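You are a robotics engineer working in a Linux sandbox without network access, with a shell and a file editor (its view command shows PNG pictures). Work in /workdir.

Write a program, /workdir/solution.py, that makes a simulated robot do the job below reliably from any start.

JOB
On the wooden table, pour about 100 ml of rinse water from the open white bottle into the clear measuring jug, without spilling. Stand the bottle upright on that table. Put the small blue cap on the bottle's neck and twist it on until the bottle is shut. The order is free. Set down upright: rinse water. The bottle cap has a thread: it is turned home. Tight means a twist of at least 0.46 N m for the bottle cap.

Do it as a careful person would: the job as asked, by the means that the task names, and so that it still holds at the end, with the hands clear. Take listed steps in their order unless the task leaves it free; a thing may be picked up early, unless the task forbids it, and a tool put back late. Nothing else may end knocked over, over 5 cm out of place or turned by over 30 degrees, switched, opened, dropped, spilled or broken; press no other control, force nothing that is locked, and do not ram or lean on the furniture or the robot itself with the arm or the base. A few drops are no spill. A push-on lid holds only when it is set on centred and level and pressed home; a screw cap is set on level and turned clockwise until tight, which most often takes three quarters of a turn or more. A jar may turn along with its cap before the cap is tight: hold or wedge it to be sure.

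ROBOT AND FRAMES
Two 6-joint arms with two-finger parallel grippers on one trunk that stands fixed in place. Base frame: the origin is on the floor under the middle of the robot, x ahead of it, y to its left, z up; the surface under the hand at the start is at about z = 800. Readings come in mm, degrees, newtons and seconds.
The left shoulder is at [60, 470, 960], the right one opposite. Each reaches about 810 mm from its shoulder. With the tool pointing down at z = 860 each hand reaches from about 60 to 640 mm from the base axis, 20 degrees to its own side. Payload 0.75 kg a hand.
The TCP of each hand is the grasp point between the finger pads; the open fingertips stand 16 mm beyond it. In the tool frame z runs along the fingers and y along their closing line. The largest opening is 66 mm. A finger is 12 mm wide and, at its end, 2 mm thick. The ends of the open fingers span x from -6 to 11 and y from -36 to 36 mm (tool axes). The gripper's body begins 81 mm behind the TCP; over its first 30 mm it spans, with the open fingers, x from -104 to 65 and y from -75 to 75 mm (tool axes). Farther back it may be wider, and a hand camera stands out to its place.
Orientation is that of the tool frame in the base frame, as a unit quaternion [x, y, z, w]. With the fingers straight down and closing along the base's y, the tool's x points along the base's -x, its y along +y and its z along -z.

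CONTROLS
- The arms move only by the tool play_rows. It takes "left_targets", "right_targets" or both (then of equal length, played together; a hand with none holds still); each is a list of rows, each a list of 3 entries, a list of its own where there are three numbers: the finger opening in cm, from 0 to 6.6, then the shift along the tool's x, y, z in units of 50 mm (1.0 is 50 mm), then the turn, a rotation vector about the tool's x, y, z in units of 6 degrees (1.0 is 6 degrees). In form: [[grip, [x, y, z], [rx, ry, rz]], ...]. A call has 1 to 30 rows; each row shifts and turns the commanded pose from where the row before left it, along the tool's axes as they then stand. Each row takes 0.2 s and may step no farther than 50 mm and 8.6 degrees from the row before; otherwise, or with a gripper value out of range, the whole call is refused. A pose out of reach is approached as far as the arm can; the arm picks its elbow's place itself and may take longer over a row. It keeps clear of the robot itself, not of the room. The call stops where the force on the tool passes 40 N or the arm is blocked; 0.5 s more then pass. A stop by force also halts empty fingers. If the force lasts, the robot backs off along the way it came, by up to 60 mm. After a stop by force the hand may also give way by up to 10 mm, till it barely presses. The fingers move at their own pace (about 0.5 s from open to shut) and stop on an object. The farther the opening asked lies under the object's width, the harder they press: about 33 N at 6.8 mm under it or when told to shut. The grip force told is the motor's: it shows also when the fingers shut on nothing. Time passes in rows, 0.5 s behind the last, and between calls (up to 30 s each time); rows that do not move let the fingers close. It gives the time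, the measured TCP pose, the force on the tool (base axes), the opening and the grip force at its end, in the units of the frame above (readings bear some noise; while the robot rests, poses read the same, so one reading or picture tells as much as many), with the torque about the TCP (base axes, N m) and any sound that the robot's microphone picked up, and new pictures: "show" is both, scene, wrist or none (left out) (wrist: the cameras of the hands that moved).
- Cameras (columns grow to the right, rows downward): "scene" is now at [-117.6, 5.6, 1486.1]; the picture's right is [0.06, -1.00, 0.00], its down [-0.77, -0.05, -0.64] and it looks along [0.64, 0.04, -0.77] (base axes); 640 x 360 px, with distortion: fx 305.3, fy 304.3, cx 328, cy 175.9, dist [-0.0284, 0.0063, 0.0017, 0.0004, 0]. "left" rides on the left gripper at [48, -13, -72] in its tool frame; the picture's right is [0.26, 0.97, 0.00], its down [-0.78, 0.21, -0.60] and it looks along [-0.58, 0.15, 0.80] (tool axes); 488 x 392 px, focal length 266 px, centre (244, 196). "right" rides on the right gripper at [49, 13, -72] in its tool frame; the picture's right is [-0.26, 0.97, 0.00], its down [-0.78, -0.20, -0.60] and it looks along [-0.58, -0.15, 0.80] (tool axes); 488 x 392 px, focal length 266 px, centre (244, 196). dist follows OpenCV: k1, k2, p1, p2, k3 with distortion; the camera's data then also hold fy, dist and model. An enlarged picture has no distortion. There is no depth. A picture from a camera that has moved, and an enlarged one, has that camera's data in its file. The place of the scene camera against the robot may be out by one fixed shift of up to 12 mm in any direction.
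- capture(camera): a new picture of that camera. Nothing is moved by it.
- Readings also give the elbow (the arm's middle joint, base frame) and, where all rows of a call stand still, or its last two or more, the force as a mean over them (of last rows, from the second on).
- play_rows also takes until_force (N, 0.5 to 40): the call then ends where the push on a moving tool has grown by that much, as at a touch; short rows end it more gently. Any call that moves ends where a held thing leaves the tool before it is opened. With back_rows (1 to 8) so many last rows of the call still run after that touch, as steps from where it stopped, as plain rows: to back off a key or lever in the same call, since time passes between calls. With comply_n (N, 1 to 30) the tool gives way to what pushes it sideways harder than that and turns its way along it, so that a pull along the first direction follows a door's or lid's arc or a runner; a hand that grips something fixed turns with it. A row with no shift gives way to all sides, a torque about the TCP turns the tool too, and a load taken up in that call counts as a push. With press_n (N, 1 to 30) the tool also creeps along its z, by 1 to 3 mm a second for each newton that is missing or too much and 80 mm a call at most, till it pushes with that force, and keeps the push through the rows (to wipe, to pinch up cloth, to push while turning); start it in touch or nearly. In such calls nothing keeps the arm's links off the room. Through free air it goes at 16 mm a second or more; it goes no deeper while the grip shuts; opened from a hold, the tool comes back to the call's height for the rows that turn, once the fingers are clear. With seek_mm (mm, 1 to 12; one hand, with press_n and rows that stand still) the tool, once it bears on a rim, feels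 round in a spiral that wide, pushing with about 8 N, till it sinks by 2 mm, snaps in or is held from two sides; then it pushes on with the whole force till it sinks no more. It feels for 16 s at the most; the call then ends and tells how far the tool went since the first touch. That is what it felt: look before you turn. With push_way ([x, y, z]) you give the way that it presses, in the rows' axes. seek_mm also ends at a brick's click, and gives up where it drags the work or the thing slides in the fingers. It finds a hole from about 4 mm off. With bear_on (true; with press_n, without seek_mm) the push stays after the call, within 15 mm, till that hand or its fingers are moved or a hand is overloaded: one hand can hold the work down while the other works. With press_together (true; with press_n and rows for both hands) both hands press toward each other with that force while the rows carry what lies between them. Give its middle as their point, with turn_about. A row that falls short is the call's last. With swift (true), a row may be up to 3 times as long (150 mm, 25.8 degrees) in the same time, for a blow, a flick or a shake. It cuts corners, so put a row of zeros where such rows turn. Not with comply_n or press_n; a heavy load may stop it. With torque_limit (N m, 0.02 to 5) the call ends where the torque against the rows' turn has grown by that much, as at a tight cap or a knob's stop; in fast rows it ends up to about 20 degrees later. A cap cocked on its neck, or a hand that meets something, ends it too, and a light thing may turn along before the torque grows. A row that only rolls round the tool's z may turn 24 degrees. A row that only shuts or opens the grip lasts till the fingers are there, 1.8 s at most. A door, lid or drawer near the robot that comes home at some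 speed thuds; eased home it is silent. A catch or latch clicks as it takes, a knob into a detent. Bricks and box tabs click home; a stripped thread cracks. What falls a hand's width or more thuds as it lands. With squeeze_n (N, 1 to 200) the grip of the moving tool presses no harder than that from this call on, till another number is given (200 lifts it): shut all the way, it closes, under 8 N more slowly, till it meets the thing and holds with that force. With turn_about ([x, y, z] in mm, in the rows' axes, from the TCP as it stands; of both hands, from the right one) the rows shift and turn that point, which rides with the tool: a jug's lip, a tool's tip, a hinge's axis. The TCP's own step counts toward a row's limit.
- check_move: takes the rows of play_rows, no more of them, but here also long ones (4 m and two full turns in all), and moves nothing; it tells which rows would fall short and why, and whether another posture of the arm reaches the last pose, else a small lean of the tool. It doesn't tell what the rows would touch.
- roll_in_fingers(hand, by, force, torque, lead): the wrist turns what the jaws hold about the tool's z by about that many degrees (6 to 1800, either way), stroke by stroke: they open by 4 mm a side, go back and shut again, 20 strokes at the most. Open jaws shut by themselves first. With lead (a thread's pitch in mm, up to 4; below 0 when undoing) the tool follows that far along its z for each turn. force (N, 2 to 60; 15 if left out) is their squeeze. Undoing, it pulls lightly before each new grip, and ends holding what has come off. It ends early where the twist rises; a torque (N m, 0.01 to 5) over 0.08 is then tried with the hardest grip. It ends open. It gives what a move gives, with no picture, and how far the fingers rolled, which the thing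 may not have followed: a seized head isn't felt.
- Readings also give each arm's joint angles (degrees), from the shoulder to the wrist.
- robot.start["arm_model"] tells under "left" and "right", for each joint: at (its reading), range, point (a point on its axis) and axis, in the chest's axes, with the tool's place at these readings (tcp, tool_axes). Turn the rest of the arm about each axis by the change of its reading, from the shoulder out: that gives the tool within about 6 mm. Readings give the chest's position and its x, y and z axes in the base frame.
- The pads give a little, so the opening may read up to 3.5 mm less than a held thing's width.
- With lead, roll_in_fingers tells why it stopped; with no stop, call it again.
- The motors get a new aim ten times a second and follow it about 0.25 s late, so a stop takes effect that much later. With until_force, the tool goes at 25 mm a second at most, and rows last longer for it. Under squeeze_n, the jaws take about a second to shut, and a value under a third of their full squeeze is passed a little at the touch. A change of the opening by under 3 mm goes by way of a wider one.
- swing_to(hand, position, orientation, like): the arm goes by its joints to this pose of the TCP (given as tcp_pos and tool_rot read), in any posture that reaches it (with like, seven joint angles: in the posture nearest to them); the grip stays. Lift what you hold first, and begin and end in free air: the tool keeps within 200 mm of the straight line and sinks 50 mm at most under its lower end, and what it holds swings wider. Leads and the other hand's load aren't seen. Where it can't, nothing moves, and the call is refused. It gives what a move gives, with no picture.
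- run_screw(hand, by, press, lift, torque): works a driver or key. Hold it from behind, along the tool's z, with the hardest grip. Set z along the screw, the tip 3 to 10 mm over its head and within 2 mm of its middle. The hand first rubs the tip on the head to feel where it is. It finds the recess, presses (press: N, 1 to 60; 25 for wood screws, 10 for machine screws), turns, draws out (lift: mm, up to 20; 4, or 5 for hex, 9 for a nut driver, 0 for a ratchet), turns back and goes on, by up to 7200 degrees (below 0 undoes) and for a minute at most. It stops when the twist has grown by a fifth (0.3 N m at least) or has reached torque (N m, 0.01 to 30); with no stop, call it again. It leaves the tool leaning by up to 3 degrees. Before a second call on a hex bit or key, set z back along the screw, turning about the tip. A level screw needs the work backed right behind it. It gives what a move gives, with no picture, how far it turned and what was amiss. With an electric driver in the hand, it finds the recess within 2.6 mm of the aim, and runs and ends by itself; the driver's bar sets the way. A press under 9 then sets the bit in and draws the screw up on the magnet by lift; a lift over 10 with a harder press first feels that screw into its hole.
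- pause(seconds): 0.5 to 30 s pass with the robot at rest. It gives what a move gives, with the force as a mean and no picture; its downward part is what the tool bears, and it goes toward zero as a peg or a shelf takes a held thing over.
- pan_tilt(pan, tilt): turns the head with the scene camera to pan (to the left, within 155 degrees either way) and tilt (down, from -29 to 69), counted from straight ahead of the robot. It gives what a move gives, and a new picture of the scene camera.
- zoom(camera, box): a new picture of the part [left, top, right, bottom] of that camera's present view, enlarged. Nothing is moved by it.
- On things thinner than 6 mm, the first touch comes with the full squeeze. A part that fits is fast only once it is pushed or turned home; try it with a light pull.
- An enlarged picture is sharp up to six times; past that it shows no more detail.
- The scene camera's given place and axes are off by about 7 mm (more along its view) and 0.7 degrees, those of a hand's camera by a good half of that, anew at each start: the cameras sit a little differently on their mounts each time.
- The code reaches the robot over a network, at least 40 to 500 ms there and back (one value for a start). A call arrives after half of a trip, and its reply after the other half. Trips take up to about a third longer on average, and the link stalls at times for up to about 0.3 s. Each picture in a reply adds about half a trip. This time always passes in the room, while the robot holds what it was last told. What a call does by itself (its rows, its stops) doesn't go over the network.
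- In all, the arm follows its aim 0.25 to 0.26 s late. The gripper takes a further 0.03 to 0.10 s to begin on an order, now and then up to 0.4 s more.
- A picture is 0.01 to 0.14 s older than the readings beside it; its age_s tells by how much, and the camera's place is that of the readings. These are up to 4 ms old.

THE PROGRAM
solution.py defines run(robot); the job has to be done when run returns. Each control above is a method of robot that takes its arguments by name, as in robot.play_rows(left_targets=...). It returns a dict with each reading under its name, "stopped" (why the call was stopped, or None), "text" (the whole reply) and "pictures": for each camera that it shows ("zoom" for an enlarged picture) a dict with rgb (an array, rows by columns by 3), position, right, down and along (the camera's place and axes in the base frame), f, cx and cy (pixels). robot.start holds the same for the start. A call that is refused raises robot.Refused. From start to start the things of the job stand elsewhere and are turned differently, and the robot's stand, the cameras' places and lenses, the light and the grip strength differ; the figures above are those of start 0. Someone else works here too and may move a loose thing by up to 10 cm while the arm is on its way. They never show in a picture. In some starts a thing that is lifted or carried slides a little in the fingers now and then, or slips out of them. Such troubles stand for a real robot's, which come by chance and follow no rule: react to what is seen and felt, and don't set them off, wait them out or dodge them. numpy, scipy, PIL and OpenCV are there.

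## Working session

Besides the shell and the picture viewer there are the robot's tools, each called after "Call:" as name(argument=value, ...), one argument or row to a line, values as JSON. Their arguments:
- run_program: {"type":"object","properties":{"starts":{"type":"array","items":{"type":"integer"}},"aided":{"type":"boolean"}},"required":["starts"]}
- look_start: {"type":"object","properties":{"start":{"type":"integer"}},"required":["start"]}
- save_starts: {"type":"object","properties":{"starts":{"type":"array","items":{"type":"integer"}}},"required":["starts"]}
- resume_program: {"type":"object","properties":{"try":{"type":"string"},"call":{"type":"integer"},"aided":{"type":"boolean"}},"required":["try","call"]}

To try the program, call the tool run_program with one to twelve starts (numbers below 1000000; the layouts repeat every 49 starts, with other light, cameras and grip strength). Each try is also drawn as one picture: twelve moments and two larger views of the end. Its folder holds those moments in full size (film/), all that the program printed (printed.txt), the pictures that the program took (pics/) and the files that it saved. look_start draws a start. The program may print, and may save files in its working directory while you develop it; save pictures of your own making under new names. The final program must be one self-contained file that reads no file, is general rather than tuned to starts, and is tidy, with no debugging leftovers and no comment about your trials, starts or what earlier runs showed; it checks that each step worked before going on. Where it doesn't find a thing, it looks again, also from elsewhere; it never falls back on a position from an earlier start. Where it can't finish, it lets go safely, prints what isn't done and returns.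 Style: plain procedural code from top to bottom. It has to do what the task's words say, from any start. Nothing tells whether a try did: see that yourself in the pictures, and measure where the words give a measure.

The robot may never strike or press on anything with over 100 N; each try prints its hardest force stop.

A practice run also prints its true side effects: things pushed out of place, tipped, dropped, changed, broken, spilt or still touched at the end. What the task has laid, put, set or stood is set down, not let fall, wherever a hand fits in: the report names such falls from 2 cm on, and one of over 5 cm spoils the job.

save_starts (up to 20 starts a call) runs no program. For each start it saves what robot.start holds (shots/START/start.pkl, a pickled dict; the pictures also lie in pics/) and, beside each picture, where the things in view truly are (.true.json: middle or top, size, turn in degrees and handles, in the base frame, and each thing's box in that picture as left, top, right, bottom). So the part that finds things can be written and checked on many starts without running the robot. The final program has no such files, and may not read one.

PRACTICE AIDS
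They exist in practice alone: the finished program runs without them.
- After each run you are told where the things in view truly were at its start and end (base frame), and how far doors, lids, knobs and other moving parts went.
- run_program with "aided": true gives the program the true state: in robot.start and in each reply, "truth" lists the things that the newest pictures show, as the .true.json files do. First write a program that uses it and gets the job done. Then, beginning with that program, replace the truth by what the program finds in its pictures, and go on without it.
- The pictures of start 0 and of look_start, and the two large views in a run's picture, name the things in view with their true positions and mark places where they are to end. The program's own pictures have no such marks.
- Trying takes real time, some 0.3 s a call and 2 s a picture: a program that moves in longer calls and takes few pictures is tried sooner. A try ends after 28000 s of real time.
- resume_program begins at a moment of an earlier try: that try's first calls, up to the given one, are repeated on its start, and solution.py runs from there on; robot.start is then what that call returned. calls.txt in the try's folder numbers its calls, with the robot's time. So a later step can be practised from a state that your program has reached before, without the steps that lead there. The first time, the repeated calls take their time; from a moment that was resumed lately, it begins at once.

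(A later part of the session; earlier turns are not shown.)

```bash
cd /workdir && ls dev runs | head -120 && wc -l dev/p*.py solution.py
```

```text
dev:
brief.sh
build.sh
chk.py
e1.py
e10.py
e11.py
e12.py
e13.py
e14.py
e15.py
e16.py
e17.py
e2.py
e20.py
e21.py
e22.py
e23.py
e3.py
e4.py
e5.py
e6.py
e7.py
e8.py
e9.py
ex.sh
fit.py
lay.py
lib0.py
lib1.py
m.png
m0.png
m1.png
mock.py
mont.py
notips.pkl
old
ortho.py
p1_core.py
p2_view.py
p3_shapes.py
p4_room.py
p5_calib.py
p6_find.py
p7_plan.py
p8_pour.py
p9_cap.py
prof.py
reg.py
t1.py
t10.py
t11.py
t12.py
t13.py
t14.py
t15.py
t16.py
t17.py
t18.py
t19.py
t2.py
t20.py
t21.py
t22.py
t23.py
t24.py
t25.py
t3.py
t30.py
t31.py
t32.py
t33.py
t34.py
t35.py
t4.py
t5.py
t6.py
t7.py
t8.py
t9.py
tx.py
v.py
vis.py
x_cap.py
x_common.py
x_log.py

runs:
004_start0
005_start0
006_start0
007_start0
008_start0
009_start0
010_start0
010_start1
011_start0
012_start0
013_start0
014_start0
015_start0
016_start0
017_start0
018_start0
019_start0
020_start0
021_start0
022_start0
023_start0
024_start0
025_start0
026_start0
027_start0
028_start0
028_start2
029_start12
029_start19
029_start24
029_start34
029_start36
   279 dev/p1_core.py
   174 dev/p2_view.py
   130 dev/p3_shapes.py
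   130 dev/p4_room.py
   169 dev/p5_calib.py
   108 dev/p6_find.py
   167 dev/p7_plan.py
   283 dev/p8_pour.py
   298 dev/p9_cap.py
    19 dev/prof.py
  1772 solution.py
  3529 total
```

```bash
cd /workdir && cat dev/p1*.py dev/p2*.py
```

```text
"""Pour about 100 ml from the bottle into the jug, stand the bottle up and screw its cap on.

Lengths are in mm and angles in degrees, in the robot's base frame unless said otherwise.
"""
from types import SimpleNamespace

import cv2
import numpy as np
from scipy.optimize import least_squares
from scipy.spatial import cKDTree
from scipy.spatial.transform import Rotation

X, Y, Z = np.eye(3)
HANDS = ("left", "right")
TABLE = 800.0


class GiveUp(Exception):
    """A step has failed for good."""


class Dropped(Exception):
    """What a hand held has slipped out of it."""


# ---------------------------------------------------------------- arm geometry

SIDE = {"left": -1.0, "right": 1.0}
SHOULDER = {"left": np.array([60.0, 470, 960]), "right": np.array([60.0, -470, 960])}
UPPER_ARM = np.array([60.0, 0, 300])
FOREARM, WRIST_TO_TCP = 300.0, 199.7
JOINT_RANGE = np.array([[-175, 175], [-104, 70], [2, 178], [-175, 175], [-105, 126], [-175, 175]])


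def unit(v):
    return v / np.linalg.norm(v, axis=-1, keepdims=True)


def turn(vector):
    """Rotation matrix of a rotation vector."""
    return cv2.Rodrigues(np.radians(np.asarray(vector, float)))[0]


def turn_of(matrix):
    """Rotation vector of a rotation matrix."""
    return np.degrees(Rotation.from_matrix(matrix).as_rotvec())


def heading(vector):
    return np.degrees(np.arctan2(vector[1], vector[0]))


def toward(yaw):
    return turn(Z * yaw)[:, 0]


def from_side(yaw, pitch=0.0):
    """Tool pointing along a heading, its camera on top, and pitched down."""
    return turn(Z * yaw) @ turn(Y * (90 + pitch)) @ turn(Z * 180)


def from_above(yaw):
    return turn(Z * yaw) @ turn(Y * 180)


def chain(hand, q):
    """TCP, tool axes, elbow and wrist at the six joint angles q."""
    side = SIDE[hand]
    axes = turn(Z * side * q[0]) @ turn(Y * q[1])
    elbow = SHOULDER[hand] + axes @ UPPER_ARM
    axes = axes @ turn(Y * q[2])
    wrist = elbow + axes[:, 2] * FOREARM
    axes = axes @ turn(Z * side * q[3]) @ turn(Y * q[4]) @ turn(Z * side * q[5])
    return wrist + axes[:, 2] * WRIST_TO_TCP, axes, elbow, wrist


def forward(hand, q):
    return chain(hand, q)[:2]


def posture(hand, tcp, axes):
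    """The joint angles, elbow up and wrist unflipped, that give a tool pose; None if it is out of reach."""
    side, upper = SIDE[hand], np.linalg.norm(UPPER_ARM)
    wrist = tcp - axes[:, 2] * WRIST_TO_TCP - SHOULDER[hand]
    reach = np.linalg.norm(wrist)
    if not 50 < reach < upper + FOREARM - 1:
        return None
    rise = np.arcsin(wrist[2] / reach)
    upper_rise = rise + np.arccos((upper ** 2 + reach ** 2 - FOREARM ** 2) / (2 * upper * reach))
    fore_rise = rise - np.arccos((FOREARM ** 2 + reach ** 2 - upper ** 2) / (2 * FOREARM * reach))
    lift = 90 - np.degrees(upper_rise + np.arctan2(UPPER_ARM[0], UPPER_ARM[2]))
    bend = 90 - np.degrees(fore_rise) - lift
    rest = (turn(Z * heading(wrist)) @ turn(Y * (lift + bend))).T @ axes
    return np.array([side * heading(wrist), lift, bend, side * heading(rest[:, 2]),
                     np.degrees(np.arccos(np.clip(rest[2, 2], -1, 1))), side * heading(rest[2] * [-1, 1, 1])])


def jacobian(hand, q, point):
    """Shift (mm) and turn (degrees) of a point of the tool per degree of each joint."""
    tcp, axes = forward(hand, q)
    columns = []
    for step in np.eye(6) * 0.01:
        tcp1, axes1 = forward(hand, q + step)
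        columns.append(np.r_[tcp1 - tcp + (axes1 - axes) @ point, turn_of(axes1 @ axes.T)] / 0.01)
    return np.array(columns).T


def eased(steps):
    """Fractions from 0 to 1 that start and end softly, none of them over 1 / steps apart."""
    count = int(np.ceil(steps)) + (2 if steps > 2 else 0)
    speed = np.minimum(1.0, 0.5 * np.minimum(np.arange(count) + 1, count - np.arange(count)))
    return np.cumsum(speed) / speed.sum()


def line_path(hand, q, poses, mm=25.0, degrees=6.0):
    """Joint angles along straight moves from q through tool poses; None if the arm cannot follow them."""
    path = [q]
    for tcp, axes in poses:
        if path[-1] is None:
            return None
        tcp0, axes0 = forward(hand, path[-1])
        spin = turn_of(axes0.T @ axes)
        for t in eased(max(np.linalg.norm(tcp - tcp0) / mm, np.linalg.norm(spin) / degrees, 1)):
            q = posture(hand, tcp0 + (tcp - tcp0) * t, axes0 @ turn(spin * t))
            if q is None or np.abs(q - path[-1]).max() > 30 + degrees:
                return None
            path.append(q)
    return path


def joint_path(hand, q0, q1, mm=35.0, degrees=7.0):
    """Joint angles along a move that is straight in joint space."""
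    poses = [forward(hand, q0 + (q1 - q0) * t) for t in np.linspace(0, 1, 13)]
    steps = max(max(np.linalg.norm(b[0] - a[0]) / mm, np.linalg.norm(turn_of(a[1].T @ b[1])) / degrees)
                for a, b in zip(poses, poses[1:])) * 12
    return [q0] + [q0 + (q1 - q0) * t for t in eased(max(steps, np.abs(q1 - q0).max() / 10, 1))]


# ---------------------------------------------------------------- moving the arms

# A joint stays put while its aim lies within this many degrees of the point of balance.
STICKING = np.array([0.10, 1.0, 0.28, 0.12, 0.2, 0.2])
MOST_SAG = np.array([1.0, 3.5, 2.0, 2.5, 2.5, 3.0])


def read_joints(reply, hand):
    return np.delete(np.array(reply[hand + "_joint angles"], float), 2)


def read_pose(reply, hand):
    return np.array(reply[hand + "_tcp_pos"], float), Rotation.from_quat(reply[hand + "_tool_rot"]).as_matrix()


def new_arm(reply, hand):
    """What is kept of an arm: its calibration, its aim, where its joints sit in their friction and what it holds.

    `mouth` is that of a held bottle and `cap` the open side of a held cap, both in the tool frame;
    `table` is the table's height as this arm measures it.
    """
    tcp, axes = read_pose(reply, hand)
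    camera = reply["pictures"][hand]
    eye_axes = np.array([camera["right"], camera["down"], camera["along"]]).T
    return SimpleNamespace(offsets=np.zeros(6), eye=axes.T @ (camera["position"] - tcp),
                           eye_axes=turn(turn_of(axes.T @ eye_axes)), aim=(tcp, axes),
                           sag=np.zeros(6), slack=np.zeros(6), grip=6.6, mouth=None, cap=None, table=TABLE)


def joints(job, hand):
    """True joint angles."""
    return read_joints(job.now, hand) + job.arms[hand].offsets


def true_pose(hand, read_q, read_tcp, offsets):
    """True tool pose; the TCP's reading is finer than those of the joints."""
    tcp, axes = forward(hand, read_q + offsets)
    return tcp + read_tcp - forward(hand, read_q)[0], axes


def tool_pose(job, hand):
    return true_pose(hand, read_joints(job.now, hand), read_pose(job.now, hand)[0], job.arms[hand].offsets)


def opening(job, hand):
    return job.now[hand + "_opening"]


def check_hold(job, hand):
    arm = job.arms[hand]
    if (arm.mouth is not None or arm.cap is not None) and opening(job, hand) < 24:
        arm.mouth = arm.cap = None
        raise Dropped


def play(job, hand, aims, rest=1, **options):
    """Lead the arm's aim through joint angles. Returns why the robot stopped early, or None."""
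    arm = job.arms[hand]
    rows = []
    for q in aims:
        tcp, axes = forward(hand, q)
        spin = turn_of(arm.aim[1].T @ axes)
        shift = tcp - arm.aim[0]
        parts = int(max(np.linalg.norm(shift) / 48, np.linalg.norm(spin) / 8.4)) + 1
        for part in range(parts):
            step = (arm.aim[1] @ turn(spin * part / parts)).T @ shift / parts
            rows.append([arm.grip, (step / 50).tolist(), (spin / parts / 6).tolist()])
        arm.aim = (tcp, axes)
    rows += [[arm.grip, [0, 0, 0], [0, 0, 0]]] * rest
    for first in range(0, len(rows), 30):
        job.now = job.robot.play_rows(**{hand + "_targets": rows[first:first + 30]}, **options)
        if job.now["stopped"]:
            log('STOPPED', hand, job.now["stopped"][:90], job.now["clock"], job.now[hand + '_contact_force'], read_joints(job.now, hand))
            arm.aim, arm.slack = read_pose(job.now, hand), np.zeros(6)
        check_hold(job, hand)
        if job.now["stopped"]:
            return job.now["stopped"]
    return None


def follow(job, hand, path, slack=None, free=True, **options):
    """Move along true joint angles, leading each joint by its sag and friction.

    `slack` sets the friction lead outright; a move that is not `free` may end in contact.
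    """
    arm = job.arms[hand]
    aims = []
    for before, q in zip(path, path[1:]):
        arm.slack = np.clip(arm.slack + 8 * (q - before) / STICKING, -1, 1) if slack is None else slack
        aims.append(q - arm.offsets + arm.sag + arm.slack * STICKING)
    stopped = play(job, hand, aims, **options)
    if free and not stopped:
        lag = aims[-1] - read_joints(job.now, hand) - arm.slack * STICKING
        arm.sag = np.clip(lag, -MOST_SAG, MOST_SAG)
    return stopped


def pose_error(job, hand, goal, axes, point):
    tcp, now_axes = tool_pose(job, hand)
    return np.r_[goal - tcp - now_axes @ point, turn_of(axes @ now_axes.T)]


def nudge(job, hand, error, point, fine=False, **options):
    """One small move against a pose error. A fine one leaves the elbow, which is erratic, at rest."""
    q = joints(job, hand)
    weights = np.array([1, 1, 1] + [0.7 if fine else 3.0] * 3)
    matrix = jacobian(hand, q, point) * weights[:, None]
    damping = np.diag([0.3, 0.3, 100.0 if fine else 0.5, 0.3, 0.3, 0.3])
    step = np.linalg.lstsq(np.vstack([matrix, damping]), np.r_[error * weights, np.zeros(6)], rcond=None)[0]
    step[np.linalg.norm(matrix, axis=0) * np.abs(step) < 0.2] = 0
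    return follow(job, hand, [q, q + step], slack=np.sign(step), **options)


def settle(job, hand, goal, axes, within=1.5, point=np.zeros(3), tries=8):
    """Creep until a point of the tool is at the goal. Returns the distance that is left."""
    for _ in range(tries):
        error = pose_error(job, hand, goal, axes, point)
        distance, angle = np.linalg.norm(error[:3]), np.linalg.norm(error[3:])
        if distance < within and angle < 1.2:
            break
        nudge(job, hand, error, point, fine=distance < 3 and angle < 1.0 and axes[2, 2] < -0.9)
    log('  settled', hand, _, pose_error(job, hand, goal, axes, point).round(1), job.arms[hand].sag.round(2))
    return np.linalg.norm(pose_error(job, hand, goal, axes, point)[:3])


def roll(job, hand, degrees, pace=8.0):
    """Roll the tool about its axis, clockwise as seen from behind, leaving the other joints' aims as they are."""
    aim = posture(hand, *job.arms[hand].aim)
    steps = eased(max(abs(degrees) / pace, 1))
    play(job, hand, [aim + np.r_[np.zeros(5), SIDE[hand] * degrees * step] for step in steps], rest=2)


def set_grip(job, hand, width, squeeze=200):
    job.arms[hand].grip = width / 10
    play(job, hand, [], rest=4, squeeze_n=squeeze)


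def relax(job, hand):
    """Bring the aim back to where the arm is, so that it no longer presses on anything."""
    q = joints(job, hand)
    follow(job, hand, [q, q], slack=np.zeros(6), free=False)


# ---------------------------------------------------------------- cameras and outlines

def picture_axes(picture):
    return turn(turn_of(np.array([picture["right"], picture["down"], picture["along"]]).T))


def make_view(picture, position, axes):
    """A picture together with its camera's true place and axes."""
    rgb = np.ascontiguousarray(picture["rgb"][:, :, :3])
    soft = cv2.GaussianBlur(rgb.astype(np.float32), (0, 0), 0.8)
    return SimpleNamespace(rgb=rgb, position=position, axes=axes, size=np.array(rgb.shape[1::-1]),
                           focal=np.array([picture["f"], picture.get("fy", picture["f"])], float),
                           centre=np.array([picture["cx"], picture["cy"]], float),
                           dist=picture.get("dist"), soft=soft,
                           blue=(soft[..., 2] - soft[..., 0]) / (soft[..., 2] + soft[..., 0] + 20))


def placed(view, position, axes):
    return SimpleNamespace(**{**vars(view), "position": position, "axes": axes})


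def project(view, points):
    """Pixel places of points; those behind the camera land far outside the picture."""
    local = (np.asarray(points, float) - view.position) @ view.axes
    xy = np.where(local[..., 2:] > 1, local[..., :2] / np.maximum(local[..., 2:], 1), 9.0)
    if view.dist is not None:
        k1, k2, p1, p2, _ = view.dist
        x, y = xy[..., 0], xy[..., 1]
        r2 = np.minimum(x * x + y * y, 3.0)
        xy = xy * (1 + k1 * r2 + k2 * r2 * r2)[..., None] + np.stack(
            [2 * p1 * x * y + p2 * (r2 + 2 * x * x), p1 * (r2 + 2 * y * y) + 2 * p2 * x * y], -1)
    return xy * view.focal + view.centre


def along_rays(position, rays, height):
    return position + rays * (height - position[2]) / rays[..., 2:]


def on_plane(view, pixels, height):
    """Where the rays through pixels of an undistorted view meet a level plane."""
    xy = (np.asarray(pixels, float) - view.centre) / view.focal
    return along_rays(view.position, np.concatenate([xy, np.ones_like(xy[..., :1])], -1) @ view.axes.T, height)


def in_picture(view, pixels, border=1.0):
    return np.all((pixels > border) & (pixels < view.size - border), -1)


def sample(image, pixels):
    """Interpolated image values at a table of pixel places."""
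    return cv2.remap(image, (pixels - 0.5).astype(np.float32), None, cv2.INTER_LINEAR,
                     borderMode=cv2.BORDER_REPLICATE)


def camera_pose(job, name):
    if name == "scene":
        position, axes = job.scene_pose
        return position + job.scene_error[3:], axes @ turn(job.scene_error[:3])
    tcp, axes = tool_pose(job, name)
    return tcp + axes @ job.arms[name].eye, axes @ job.arms[name].eye_axes


def lens_of(job, name):
    """A camera's whole view as it now stands, without taking a picture."""
    return placed(job.lenses[name], *camera_pose(job, name))


def look(job, name):
    """A whole picture of a camera."""
    job.now = job.robot.capture(camera=name)
    return make_view(job.now["pictures"][name], *camera_pose(job, name))


def look_box(job, name, box):
    """An enlarged picture of a box of pixels."""
    job.now = job.robot.zoom(camera=name, box=[int(round(edge)) for edge in box])
    return make_view(job.now["pictures"]["zoom"], *camera_pose(job, name))


def look_at(job, name, point, radius):
    """An enlarged picture of a ball round a point, or of as much of it as the camera has in view."""
    lens = lens_of(job, name)
    pixels = project(lens, point + radius * np.vstack([np.eye(3), -np.eye(3)]) @ lens.axes.T)
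    share = np.clip((np.ptp(pixels, axis=0) / lens.size).max(), 1 / 6, 0.95)
    corner = np.clip(pixels.mean(0) - share * lens.size / 2, 0, (1 - share) * lens.size)
    return look_box(job, name, np.r_[corner, corner + share * lens.size])


def circles(profile, count=48):
    """Points of a round body, given as (radius, height) pairs, in its own frame."""
    angles = np.linspace(0, 2 * np.pi, count, endpoint=False)
    return np.vstack([np.c_[r * np.cos(angles), r * np.sin(angles), np.full(count, z)] for r, z in profile])


def leaning(lean):
    """Axes of a body that leans by a rotation vector about x and y."""
    return turn([lean[0], lean[1], 0])


def silhouette(view, points):
    """Indices of the points that make up the outline of a convex body."""
    return cv2.convexHull(project(view, points).astype(np.float32), returnPoints=False)[:, 0]


def outline(view, shape, origin, axes, count=90):
    """Evenly spread points on the outline of a convex shape, and their outward normals in the picture."""
    corners = shape[silhouette(view, origin + shape @ axes.T)]
    corners = np.vstack([corners, corners[:1]])
    pixels = project(view, origin + corners @ axes.T)
    steps = np.diff(pixels, axis=0)
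    run = np.r_[0, np.cumsum(np.linalg.norm(steps, axis=1) + 1e-6)]
    places = (np.arange(count) + 0.5) / count * run[-1]
    points = np.stack([np.interp(places, run, corners[:, k]) for k in range(3)], 1)
    normals = unit(steps[np.searchsorted(run, places) - 1][:, ::-1] * [1, -1] + 1e-9)
    outward = np.sum(normals * (project(view, origin + points @ axes.T) - pixels.mean(0)), 1)
    return points, normals * np.sign(outward)[:, None]


def covered(view, pixels, points, margin=2.0):
    """Which pixels lie within the outline of a convex body."""
    hull = cv2.convexHull(project(view, points).astype(np.float32))
    return np.array([cv2.pointPolygonTest(hull, (float(u), float(v)), True) > -margin for u, v in pixels], bool)


def find_edges(view, image, pixels, normals, reach, contrast):
    """Along each normal, the offset at which the image falls most steeply, and whether it does so clearly."""
    offsets = np.arange(-np.ceil(reach) - 3, np.ceil(reach) + 4)
    places = pixels[:, None] + normals[:, None] * offsets[None, :, None]
    values = sample(image, places)
    fall = values[:, :-2] - values[:, 2:]
    best = 2 + np.argmax(fall[:, 2:-2] * (1 - 0.3 * (offsets[3:-3] / (reach + 1)) ** 2), 1)
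    rows = np.arange(len(pixels))
    before, peak, after = (fall[rows, best + k] for k in (-1, 0, 1))
    shift = np.clip((after - before) / (2 * np.maximum(2 * peak - before - after, 1e-6)), -1, 1)
    clear = (values[rows, best - 1] - values[rows, best + 3] > contrast) & (peak >= np.maximum(before, after))
    return offsets[best + 1] + shift, clear & in_picture(view, places[rows, best + 1], 3)


def fit_outline(views, edges_of, start, spread, reaches):
    """Fit a pose (x, y, z and a lean about x and y) to edges in pictures.

    edges_of(view, origin, axes) lists (points, normals, image, contrast); `spread` tells how far each
    number may be from `start`; the search narrows through `reaches`, in mm.
    Returns the pose, and the share of the edge points in view that agree with it.
    """
    start, spread = np.array(start, float), np.array(spread, float)
    pose = start.copy()
    for reach in reaches:
        origin, axes = pose[:3], leaning(pose[3:])
        matches, sought = [], 0
        for view in views:
            scale = view.focal[0] / max((origin - view.position) @ view.axes[:, 2], 30.0)
            for points, normals, image, contrast in edges_of(view, origin, axes):
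                if len(points):
                    pixels = project(view, origin + points @ axes.T)
                    offsets, clear = find_edges(view, image, pixels, normals, max(reach * scale, 2), contrast)
                    found = pixels + normals * offsets[:, None]
                    matches.append((view, points[clear], normals[clear], found[clear], max(0.15 * reach * scale, 0.6)))
                    sought += in_picture(view, pixels, 3).sum()
        if sum(len(match[1]) for match in matches) < 12:
            return pose, 0.0

        def misses(x):
            return np.concatenate([np.sum((project(view, x[:3] + points @ leaning(x[3:]).T) - found) * normals, 1) / noise
                                   for view, points, normals, found, noise in matches])

        def residuals(x):
            miss = misses(x)
            return np.r_[np.sign(miss) * np.sqrt(np.log1p(miss ** 2)), (x - start) / spread]

        pose = least_squares(residuals, pose, x_scale=np.minimum(spread, 1), max_nfev=25).x
    return pose, np.sum(np.abs(misses(pose)) < 2.0) / max(sought, 30)
```

Call:
run_program(
  starts=[0,1,2,18,34,7],
)

```text
start 0: the program ran to its end; ended at 11 s after 7 calls; force stops 0; side effects: none; picture: runs/039_start0/film.png
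truly, at the start (base frame, mm): rinse water bottle middle [464.0, 37.0, 894.0], turned -25.0 degrees; measuring jug middle [719.0, -169.0, 872.0], turned -81.0 degrees; ring stand top [850.0, 50.0, 800.0], turned -90.0 degrees; bottle cap middle [420.0, 180.0, 808.0], turned -90.0 degrees
truly, at the end (base frame, mm): rinse water bottle middle [464.0, 37.0, 894.0], turned -25.0 degrees; measuring jug middle [719.0, -169.0, 872.0], turned -81.0 degrees; ring stand top [850.0, 50.0, 800.0], turned -90.0 degrees
  travel left [  0. -12.  80.   0. 100.   0.] [10]
  travel right [  0. -12.  80.   0. 100.   0.] [10]
Traceback (most recent call last):
  File "solution.py", line 1769, in run
    try: (globals().get('experiment') or main)(Counting(robot))
         ~~~~~~~~~~~~~~~~~~~~~~~~~~~~~~~~~~~~~^^^^^^^^^^^^^^^^^
  File "solution.py", line 1725, in run
    calibrate(job)
    ~~~~~~~~~^^^^^
  File "solution.py", line 868, in calibrate
    travel(job, hand, survey_posture(job, hand, first_joints, near_table(job)))
    ~~~~~~^^^^^^^^^^^^^^^^^^^^^^^^^^^^^^^^^^^^^^^^^^^^^^^^^^^^^^^^^^^^^^^^^^^^^
  File "solution.py", line 693, in travel
    start, lifted = joints(job, hand), np.array([0, -18.0, 0, 0, 0, 0])
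                    ~~~~~~^^^^^^^^^^^
  File "solution.py", line 170, in joints
    return read_joints(job.now, hand) + job.arms[hand].offsets
           ~~~~~~~~~~~^^^^^^^^^^^^^^^
  File "solution.py", line 147, in read_joints
    return np.delete(np.array(reply[hand + "_joint angles"], float), 2)
                              ~~~~~^^^^^^^^^^^^^^^^^^^^^^^^
KeyError: 'left_joint angles'

cpu 2 wall 12 calls 7

start 1: the program ran to its end; ended at 10 s after 7 calls; force stops 0; side effects: none; picture: runs/039_start1/film.png
truly, at the start (base frame, mm): rinse water bottle middle [568.0, 61.0, 894.0], turned 11.0 degrees; measuring jug middle [705.0, -197.0, 872.0], turned 45.0 degrees; ring stand top [900.0, 50.0, 800.0], turned -90.0 degrees; bottle cap middle [470.0, 180.0, 808.0], turned -90.0 degrees
truly, at the end (base frame, mm): rinse water bottle middle [568.0, 61.0, 894.0], turned 11.0 degrees; measuring jug middle [705.0, -197.0, 872.0], turned 45.0 degrees; ring stand top [900.0, 50.0, 800.0], turned -90.0 degrees
  travel left [  0. -12.  80.   0. 100.   0.] [10]
  travel right [  0. -12.  80.   0. 100.   0.] [10]
Traceback (most recent call last):
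  File "solution.py", line 1769, in run
    try: (globals().get('experiment') or main)(Counting(robot))
         ~~~~~~~~~~~~~~~~~~~~~~~~~~~~~~~~~~~~~^^^^^^^^^^^^^^^^^
  File "solution.py", line 1725, in run
    calibrate(job)
    ~~~~~~~~~^^^^^
  File "solution.py", line 868, in calibrate
    travel(job, hand, survey_posture(job, hand, first_joints, near_table(job)))
    ~~~~~~^^^^^^^^^^^^^^^^^^^^^^^^^^^^^^^^^^^^^^^^^^^^^^^^^^^^^^^^^^^^^^^^^^^^^
  File "solution.py", line 693, in travel
    start, lifted = joints(job, hand), np.array([0, -18.0, 0, 0, 0, 0])
                    ~~~~~~^^^^^^^^^^^
  File "solution.py", line 170, in joints
    return read_joints(job.now, hand) + job.arms[hand].offsets
           ~~~~~~~~~~~^^^^^^^^^^^^^^^
  File "solution.py", line 147, in read_joints
    return np.delete(np.array(reply[hand + "_joint angles"], float), 2)
                              ~~~~~^^^^^^^^^^^^^^^^^^^^^^^^
KeyError: 'left_joint angles'

cpu 2 wall 12 calls 7

start 2: the program ran to its end; ended at 11 s after 7 calls; force stops 0; side effects: none; picture: runs/039_start2/film.png
truly, at the start (base frame, mm): rinse water bottle middle [347.0, 49.0, 894.0], turned 135.0 degrees; measuring jug middle [423.0, -134.0, 872.0], turned 52.0 degrees; ring stand top [950.0, 150.0, 800.0], turned -90.0 degrees
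truly, at the end (base frame, mm): rinse water bottle middle [347.0, 49.0, 894.0], turned 135.0 degrees; measuring jug middle [423.0, -134.0, 872.0], turned 52.0 degrees; ring stand top [950.0, 150.0, 800.0], turned -90.0 degrees; bottle cap middle [520.0, 280.0, 808.0], turned -90.0 degrees
  travel left [  0. -12.  80.   0. 100.   0.] [10]
  travel right [  0. -12.  80.   0. 100.   0.] [10]
Traceback (most recent call last):
  File "solution.py", line 1769, in run
    try: (globals().get('experiment') or main)(Counting(robot))
         ~~~~~~~~~~~~~~~~~~~~~~~~~~~~~~~~~~~~~^^^^^^^^^^^^^^^^^
  File "solution.py", line 1725, in run
    calibrate(job)
    ~~~~~~~~~^^^^^
  File "solution.py", line 868, in calibrate
    travel(job, hand, survey_posture(job, hand, first_joints, near_table(job)))
    ~~~~~~^^^^^^^^^^^^^^^^^^^^^^^^^^^^^^^^^^^^^^^^^^^^^^^^^^^^^^^^^^^^^^^^^^^^^
  File "solution.py", line 693, in travel
    start, lifted = joints(job, hand), np.array([0, -18.0, 0, 0, 0, 0])
                    ~~~~~~^^^^^^^^^^^
  File "solution.py", line 170, in joints
    return read_joints(job.now, hand) + job.arms[hand].offsets
           ~~~~~~~~~~~^^^^^^^^^^^^^^^
  File "solution.py", line 147, in read_joints
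    return np.delete(np.array(reply[hand + "_joint angles"], float), 2)
                              ~~~~~^^^^^^^^^^^^^^^^^^^^^^^^
KeyError: 'left_joint angles'

cpu 2 wall 13 calls 7

start 18: the program ran to its end; ended at 12 s after 7 calls; force stops 0; side effects: none; picture: runs/039_start18/film.png
truly, at the start (base frame, mm): rinse water bottle middle [562.0, 71.0, 894.0], turned -119.0 degrees; measuring jug middle [568.0, -130.0, 872.0], turned 107.0 degrees; ring stand top [1000.0, 50.0, 800.0], turned -90.0 degrees
truly, at the end (base frame, mm): rinse water bottle middle [562.0, 71.0, 894.0], turned -119.0 degrees; measuring jug middle [568.0, -130.0, 872.0], turned 107.0 degrees; ring stand top [1000.0, 50.0, 800.0], turned -90.0 degrees
  travel left [  0. -12.  80.   0. 100.   0.] [10]
  travel right [  0. -12.  80.   0. 100.   0.] [10]
Traceback (most recent call last):
  File "solution.py", line 1769, in run
    try: (globals().get('experiment') or main)(Counting(robot))
         ~~~~~~~~~~~~~~~~~~~~~~~~~~~~~~~~~~~~~^^^^^^^^^^^^^^^^^
  File "solution.py", line 1725, in run
    calibrate(job)
    ~~~~~~~~~^^^^^
  File "solution.py", line 868, in calibrate
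    travel(job, hand, survey_posture(job, hand, first_joints, near_table(job)))
    ~~~~~~^^^^^^^^^^^^^^^^^^^^^^^^^^^^^^^^^^^^^^^^^^^^^^^^^^^^^^^^^^^^^^^^^^^^^
  File "solution.py", line 693, in travel
    start, lifted = joints(job, hand), np.array([0, -18.0, 0, 0, 0, 0])
                    ~~~~~~^^^^^^^^^^^
  File "solution.py", line 170, in joints
    return read_joints(job.now, hand) + job.arms[hand].offsets
           ~~~~~~~~~~~^^^^^^^^^^^^^^^
  File "solution.py", line 147, in read_joints
    return np.delete(np.array(reply[hand + "_joint angles"], float), 2)
                              ~~~~~^^^^^^^^^^^^^^^^^^^^^^^^
KeyError: 'left_joint angles'

cpu 2 wall 11 calls 7

start 34: the program ran to its end; ended at 7 s after 7 calls; force stops 0; side effects: none; picture: runs/039_start34/film.png
truly, at the start (base frame, mm): rinse water bottle middle [639.0, 313.0, 894.0], turned 39.0 degrees; measuring jug middle [698.0, 129.0, 872.0], turned -53.0 degrees; ring stand top [850.0, 250.0, 800.0], turned -90.0 degrees; bottle cap middle [420.0, 380.0, 808.0], turned -90.0 degrees
truly, at the end (base frame, mm): rinse water bottle middle [639.0, 313.0, 894.0], turned 39.0 degrees; measuring jug middle [698.0, 129.0, 872.0], turned -53.0 degrees; ring stand top [850.0, 250.0, 800.0], turned -90.0 degrees; bottle cap middle [420.0, 380.0, 808.0], turned -90.0 degrees
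  travel left [  0. -12.  80.   0. 100.   0.] [10]
  travel right [  0. -12.  80.   0. 100.   0.] [10]
Traceback (most recent call last):
  File "solution.py", line 1769, in run
    try: (globals().get('experiment') or main)(Counting(robot))
         ~~~~~~~~~~~~~~~~~~~~~~~~~~~~~~~~~~~~~^^^^^^^^^^^^^^^^^
  File "solution.py", line 1725, in run
    calibrate(job)
    ~~~~~~~~~^^^^^
  File "solution.py", line 868, in calibrate
    travel(job, hand, survey_posture(job, hand, first_joints, near_table(job)))
    ~~~~~~^^^^^^^^^^^^^^^^^^^^^^^^^^^^^^^^^^^^^^^^^^^^^^^^^^^^^^^^^^^^^^^^^^^^^
  File "solution.py", line 693, in travel
    start, lifted = joints(job, hand), np.array([0, -18.0, 0, 0, 0, 0])
                    ~~~~~~^^^^^^^^^^^
  File "solution.py", line 170, in joints
    return read_joints(job.now, hand) + job.arms[hand].offsets
           ~~~~~~~~~~~^^^^^^^^^^^^^^^
  File "solution.py", line 147, in read_joints
    return np.delete(np.array(reply[hand + "_joint angles"], float), 2)
                              ~~~~~^^^^^^^^^^^^^^^^^^^^^^^^
KeyError: 'left_joint angles'

cpu 2 wall 9 calls 7

start 7: the program ran to its end; ended at 8 s after 7 calls; force stops 0; side effects: none; picture: runs/039_start7/film.png
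truly, at the start (base frame, mm): rinse water bottle middle [581.0, 84.0, 894.0], turned -117.0 degrees; measuring jug middle [610.0, -126.0, 872.0], turned -81.0 degrees; ring stand top [1000.0, 100.0, 800.0], turned -90.0 degrees
truly, at the end (base frame, mm): rinse water bottle middle [581.0, 84.0, 894.0], turned -117.0 degrees; measuring jug middle [610.0, -126.0, 872.0], turned -81.0 degrees; ring stand top [1000.0, 100.0, 800.0], turned -90.0 degrees
  travel left [  0. -12.  80.   0. 100.   0.] [10]
  travel right [  0. -12.  80.   0. 100.   0.] [10]
Traceback (most recent call last):
  File "solution.py", line 1769, in run
    try: (globals().get('experiment') or main)(Counting(robot))
         ~~~~~~~~~~~~~~~~~~~~~~~~~~~~~~~~~~~~~^^^^^^^^^^^^^^^^^
  File "solution.py", line 1725, in run
    calibrate(job)
    ~~~~~~~~~^^^^^
  File "solution.py", line 868, in calibrate
    travel(job, hand, survey_posture(job, hand, first_joints, near_table(job)))
    ~~~~~~^^^^^^^^^^^^^^^^^^^^^^^^^^^^^^^^^^^^^^^^^^^^^^^^^^^^^^^^^^^^^^^^^^^^^
  File "solution.py", line 693, in travel
    start, lifted = joints(job, hand), np.array([0, -18.0, 0, 0, 0, 0])
                    ~~~~~~^^^^^^^^^^^
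  File "solution.py", line 170, in joints
    return read_joints(job.now, hand) + job.arms[hand].offsets
           ~~~~~~~~~~~^^^^^^^^^^^^^^^
  File "solution.py", line 147, in read_joints
    return np.delete(np.array(reply[hand + "_joint angles"], float), 2)
                              ~~~~~^^^^^^^^^^^^^^^^^^^^^^^^
KeyError: 'left_joint angles'

cpu 2 wall 9 calls 7
```

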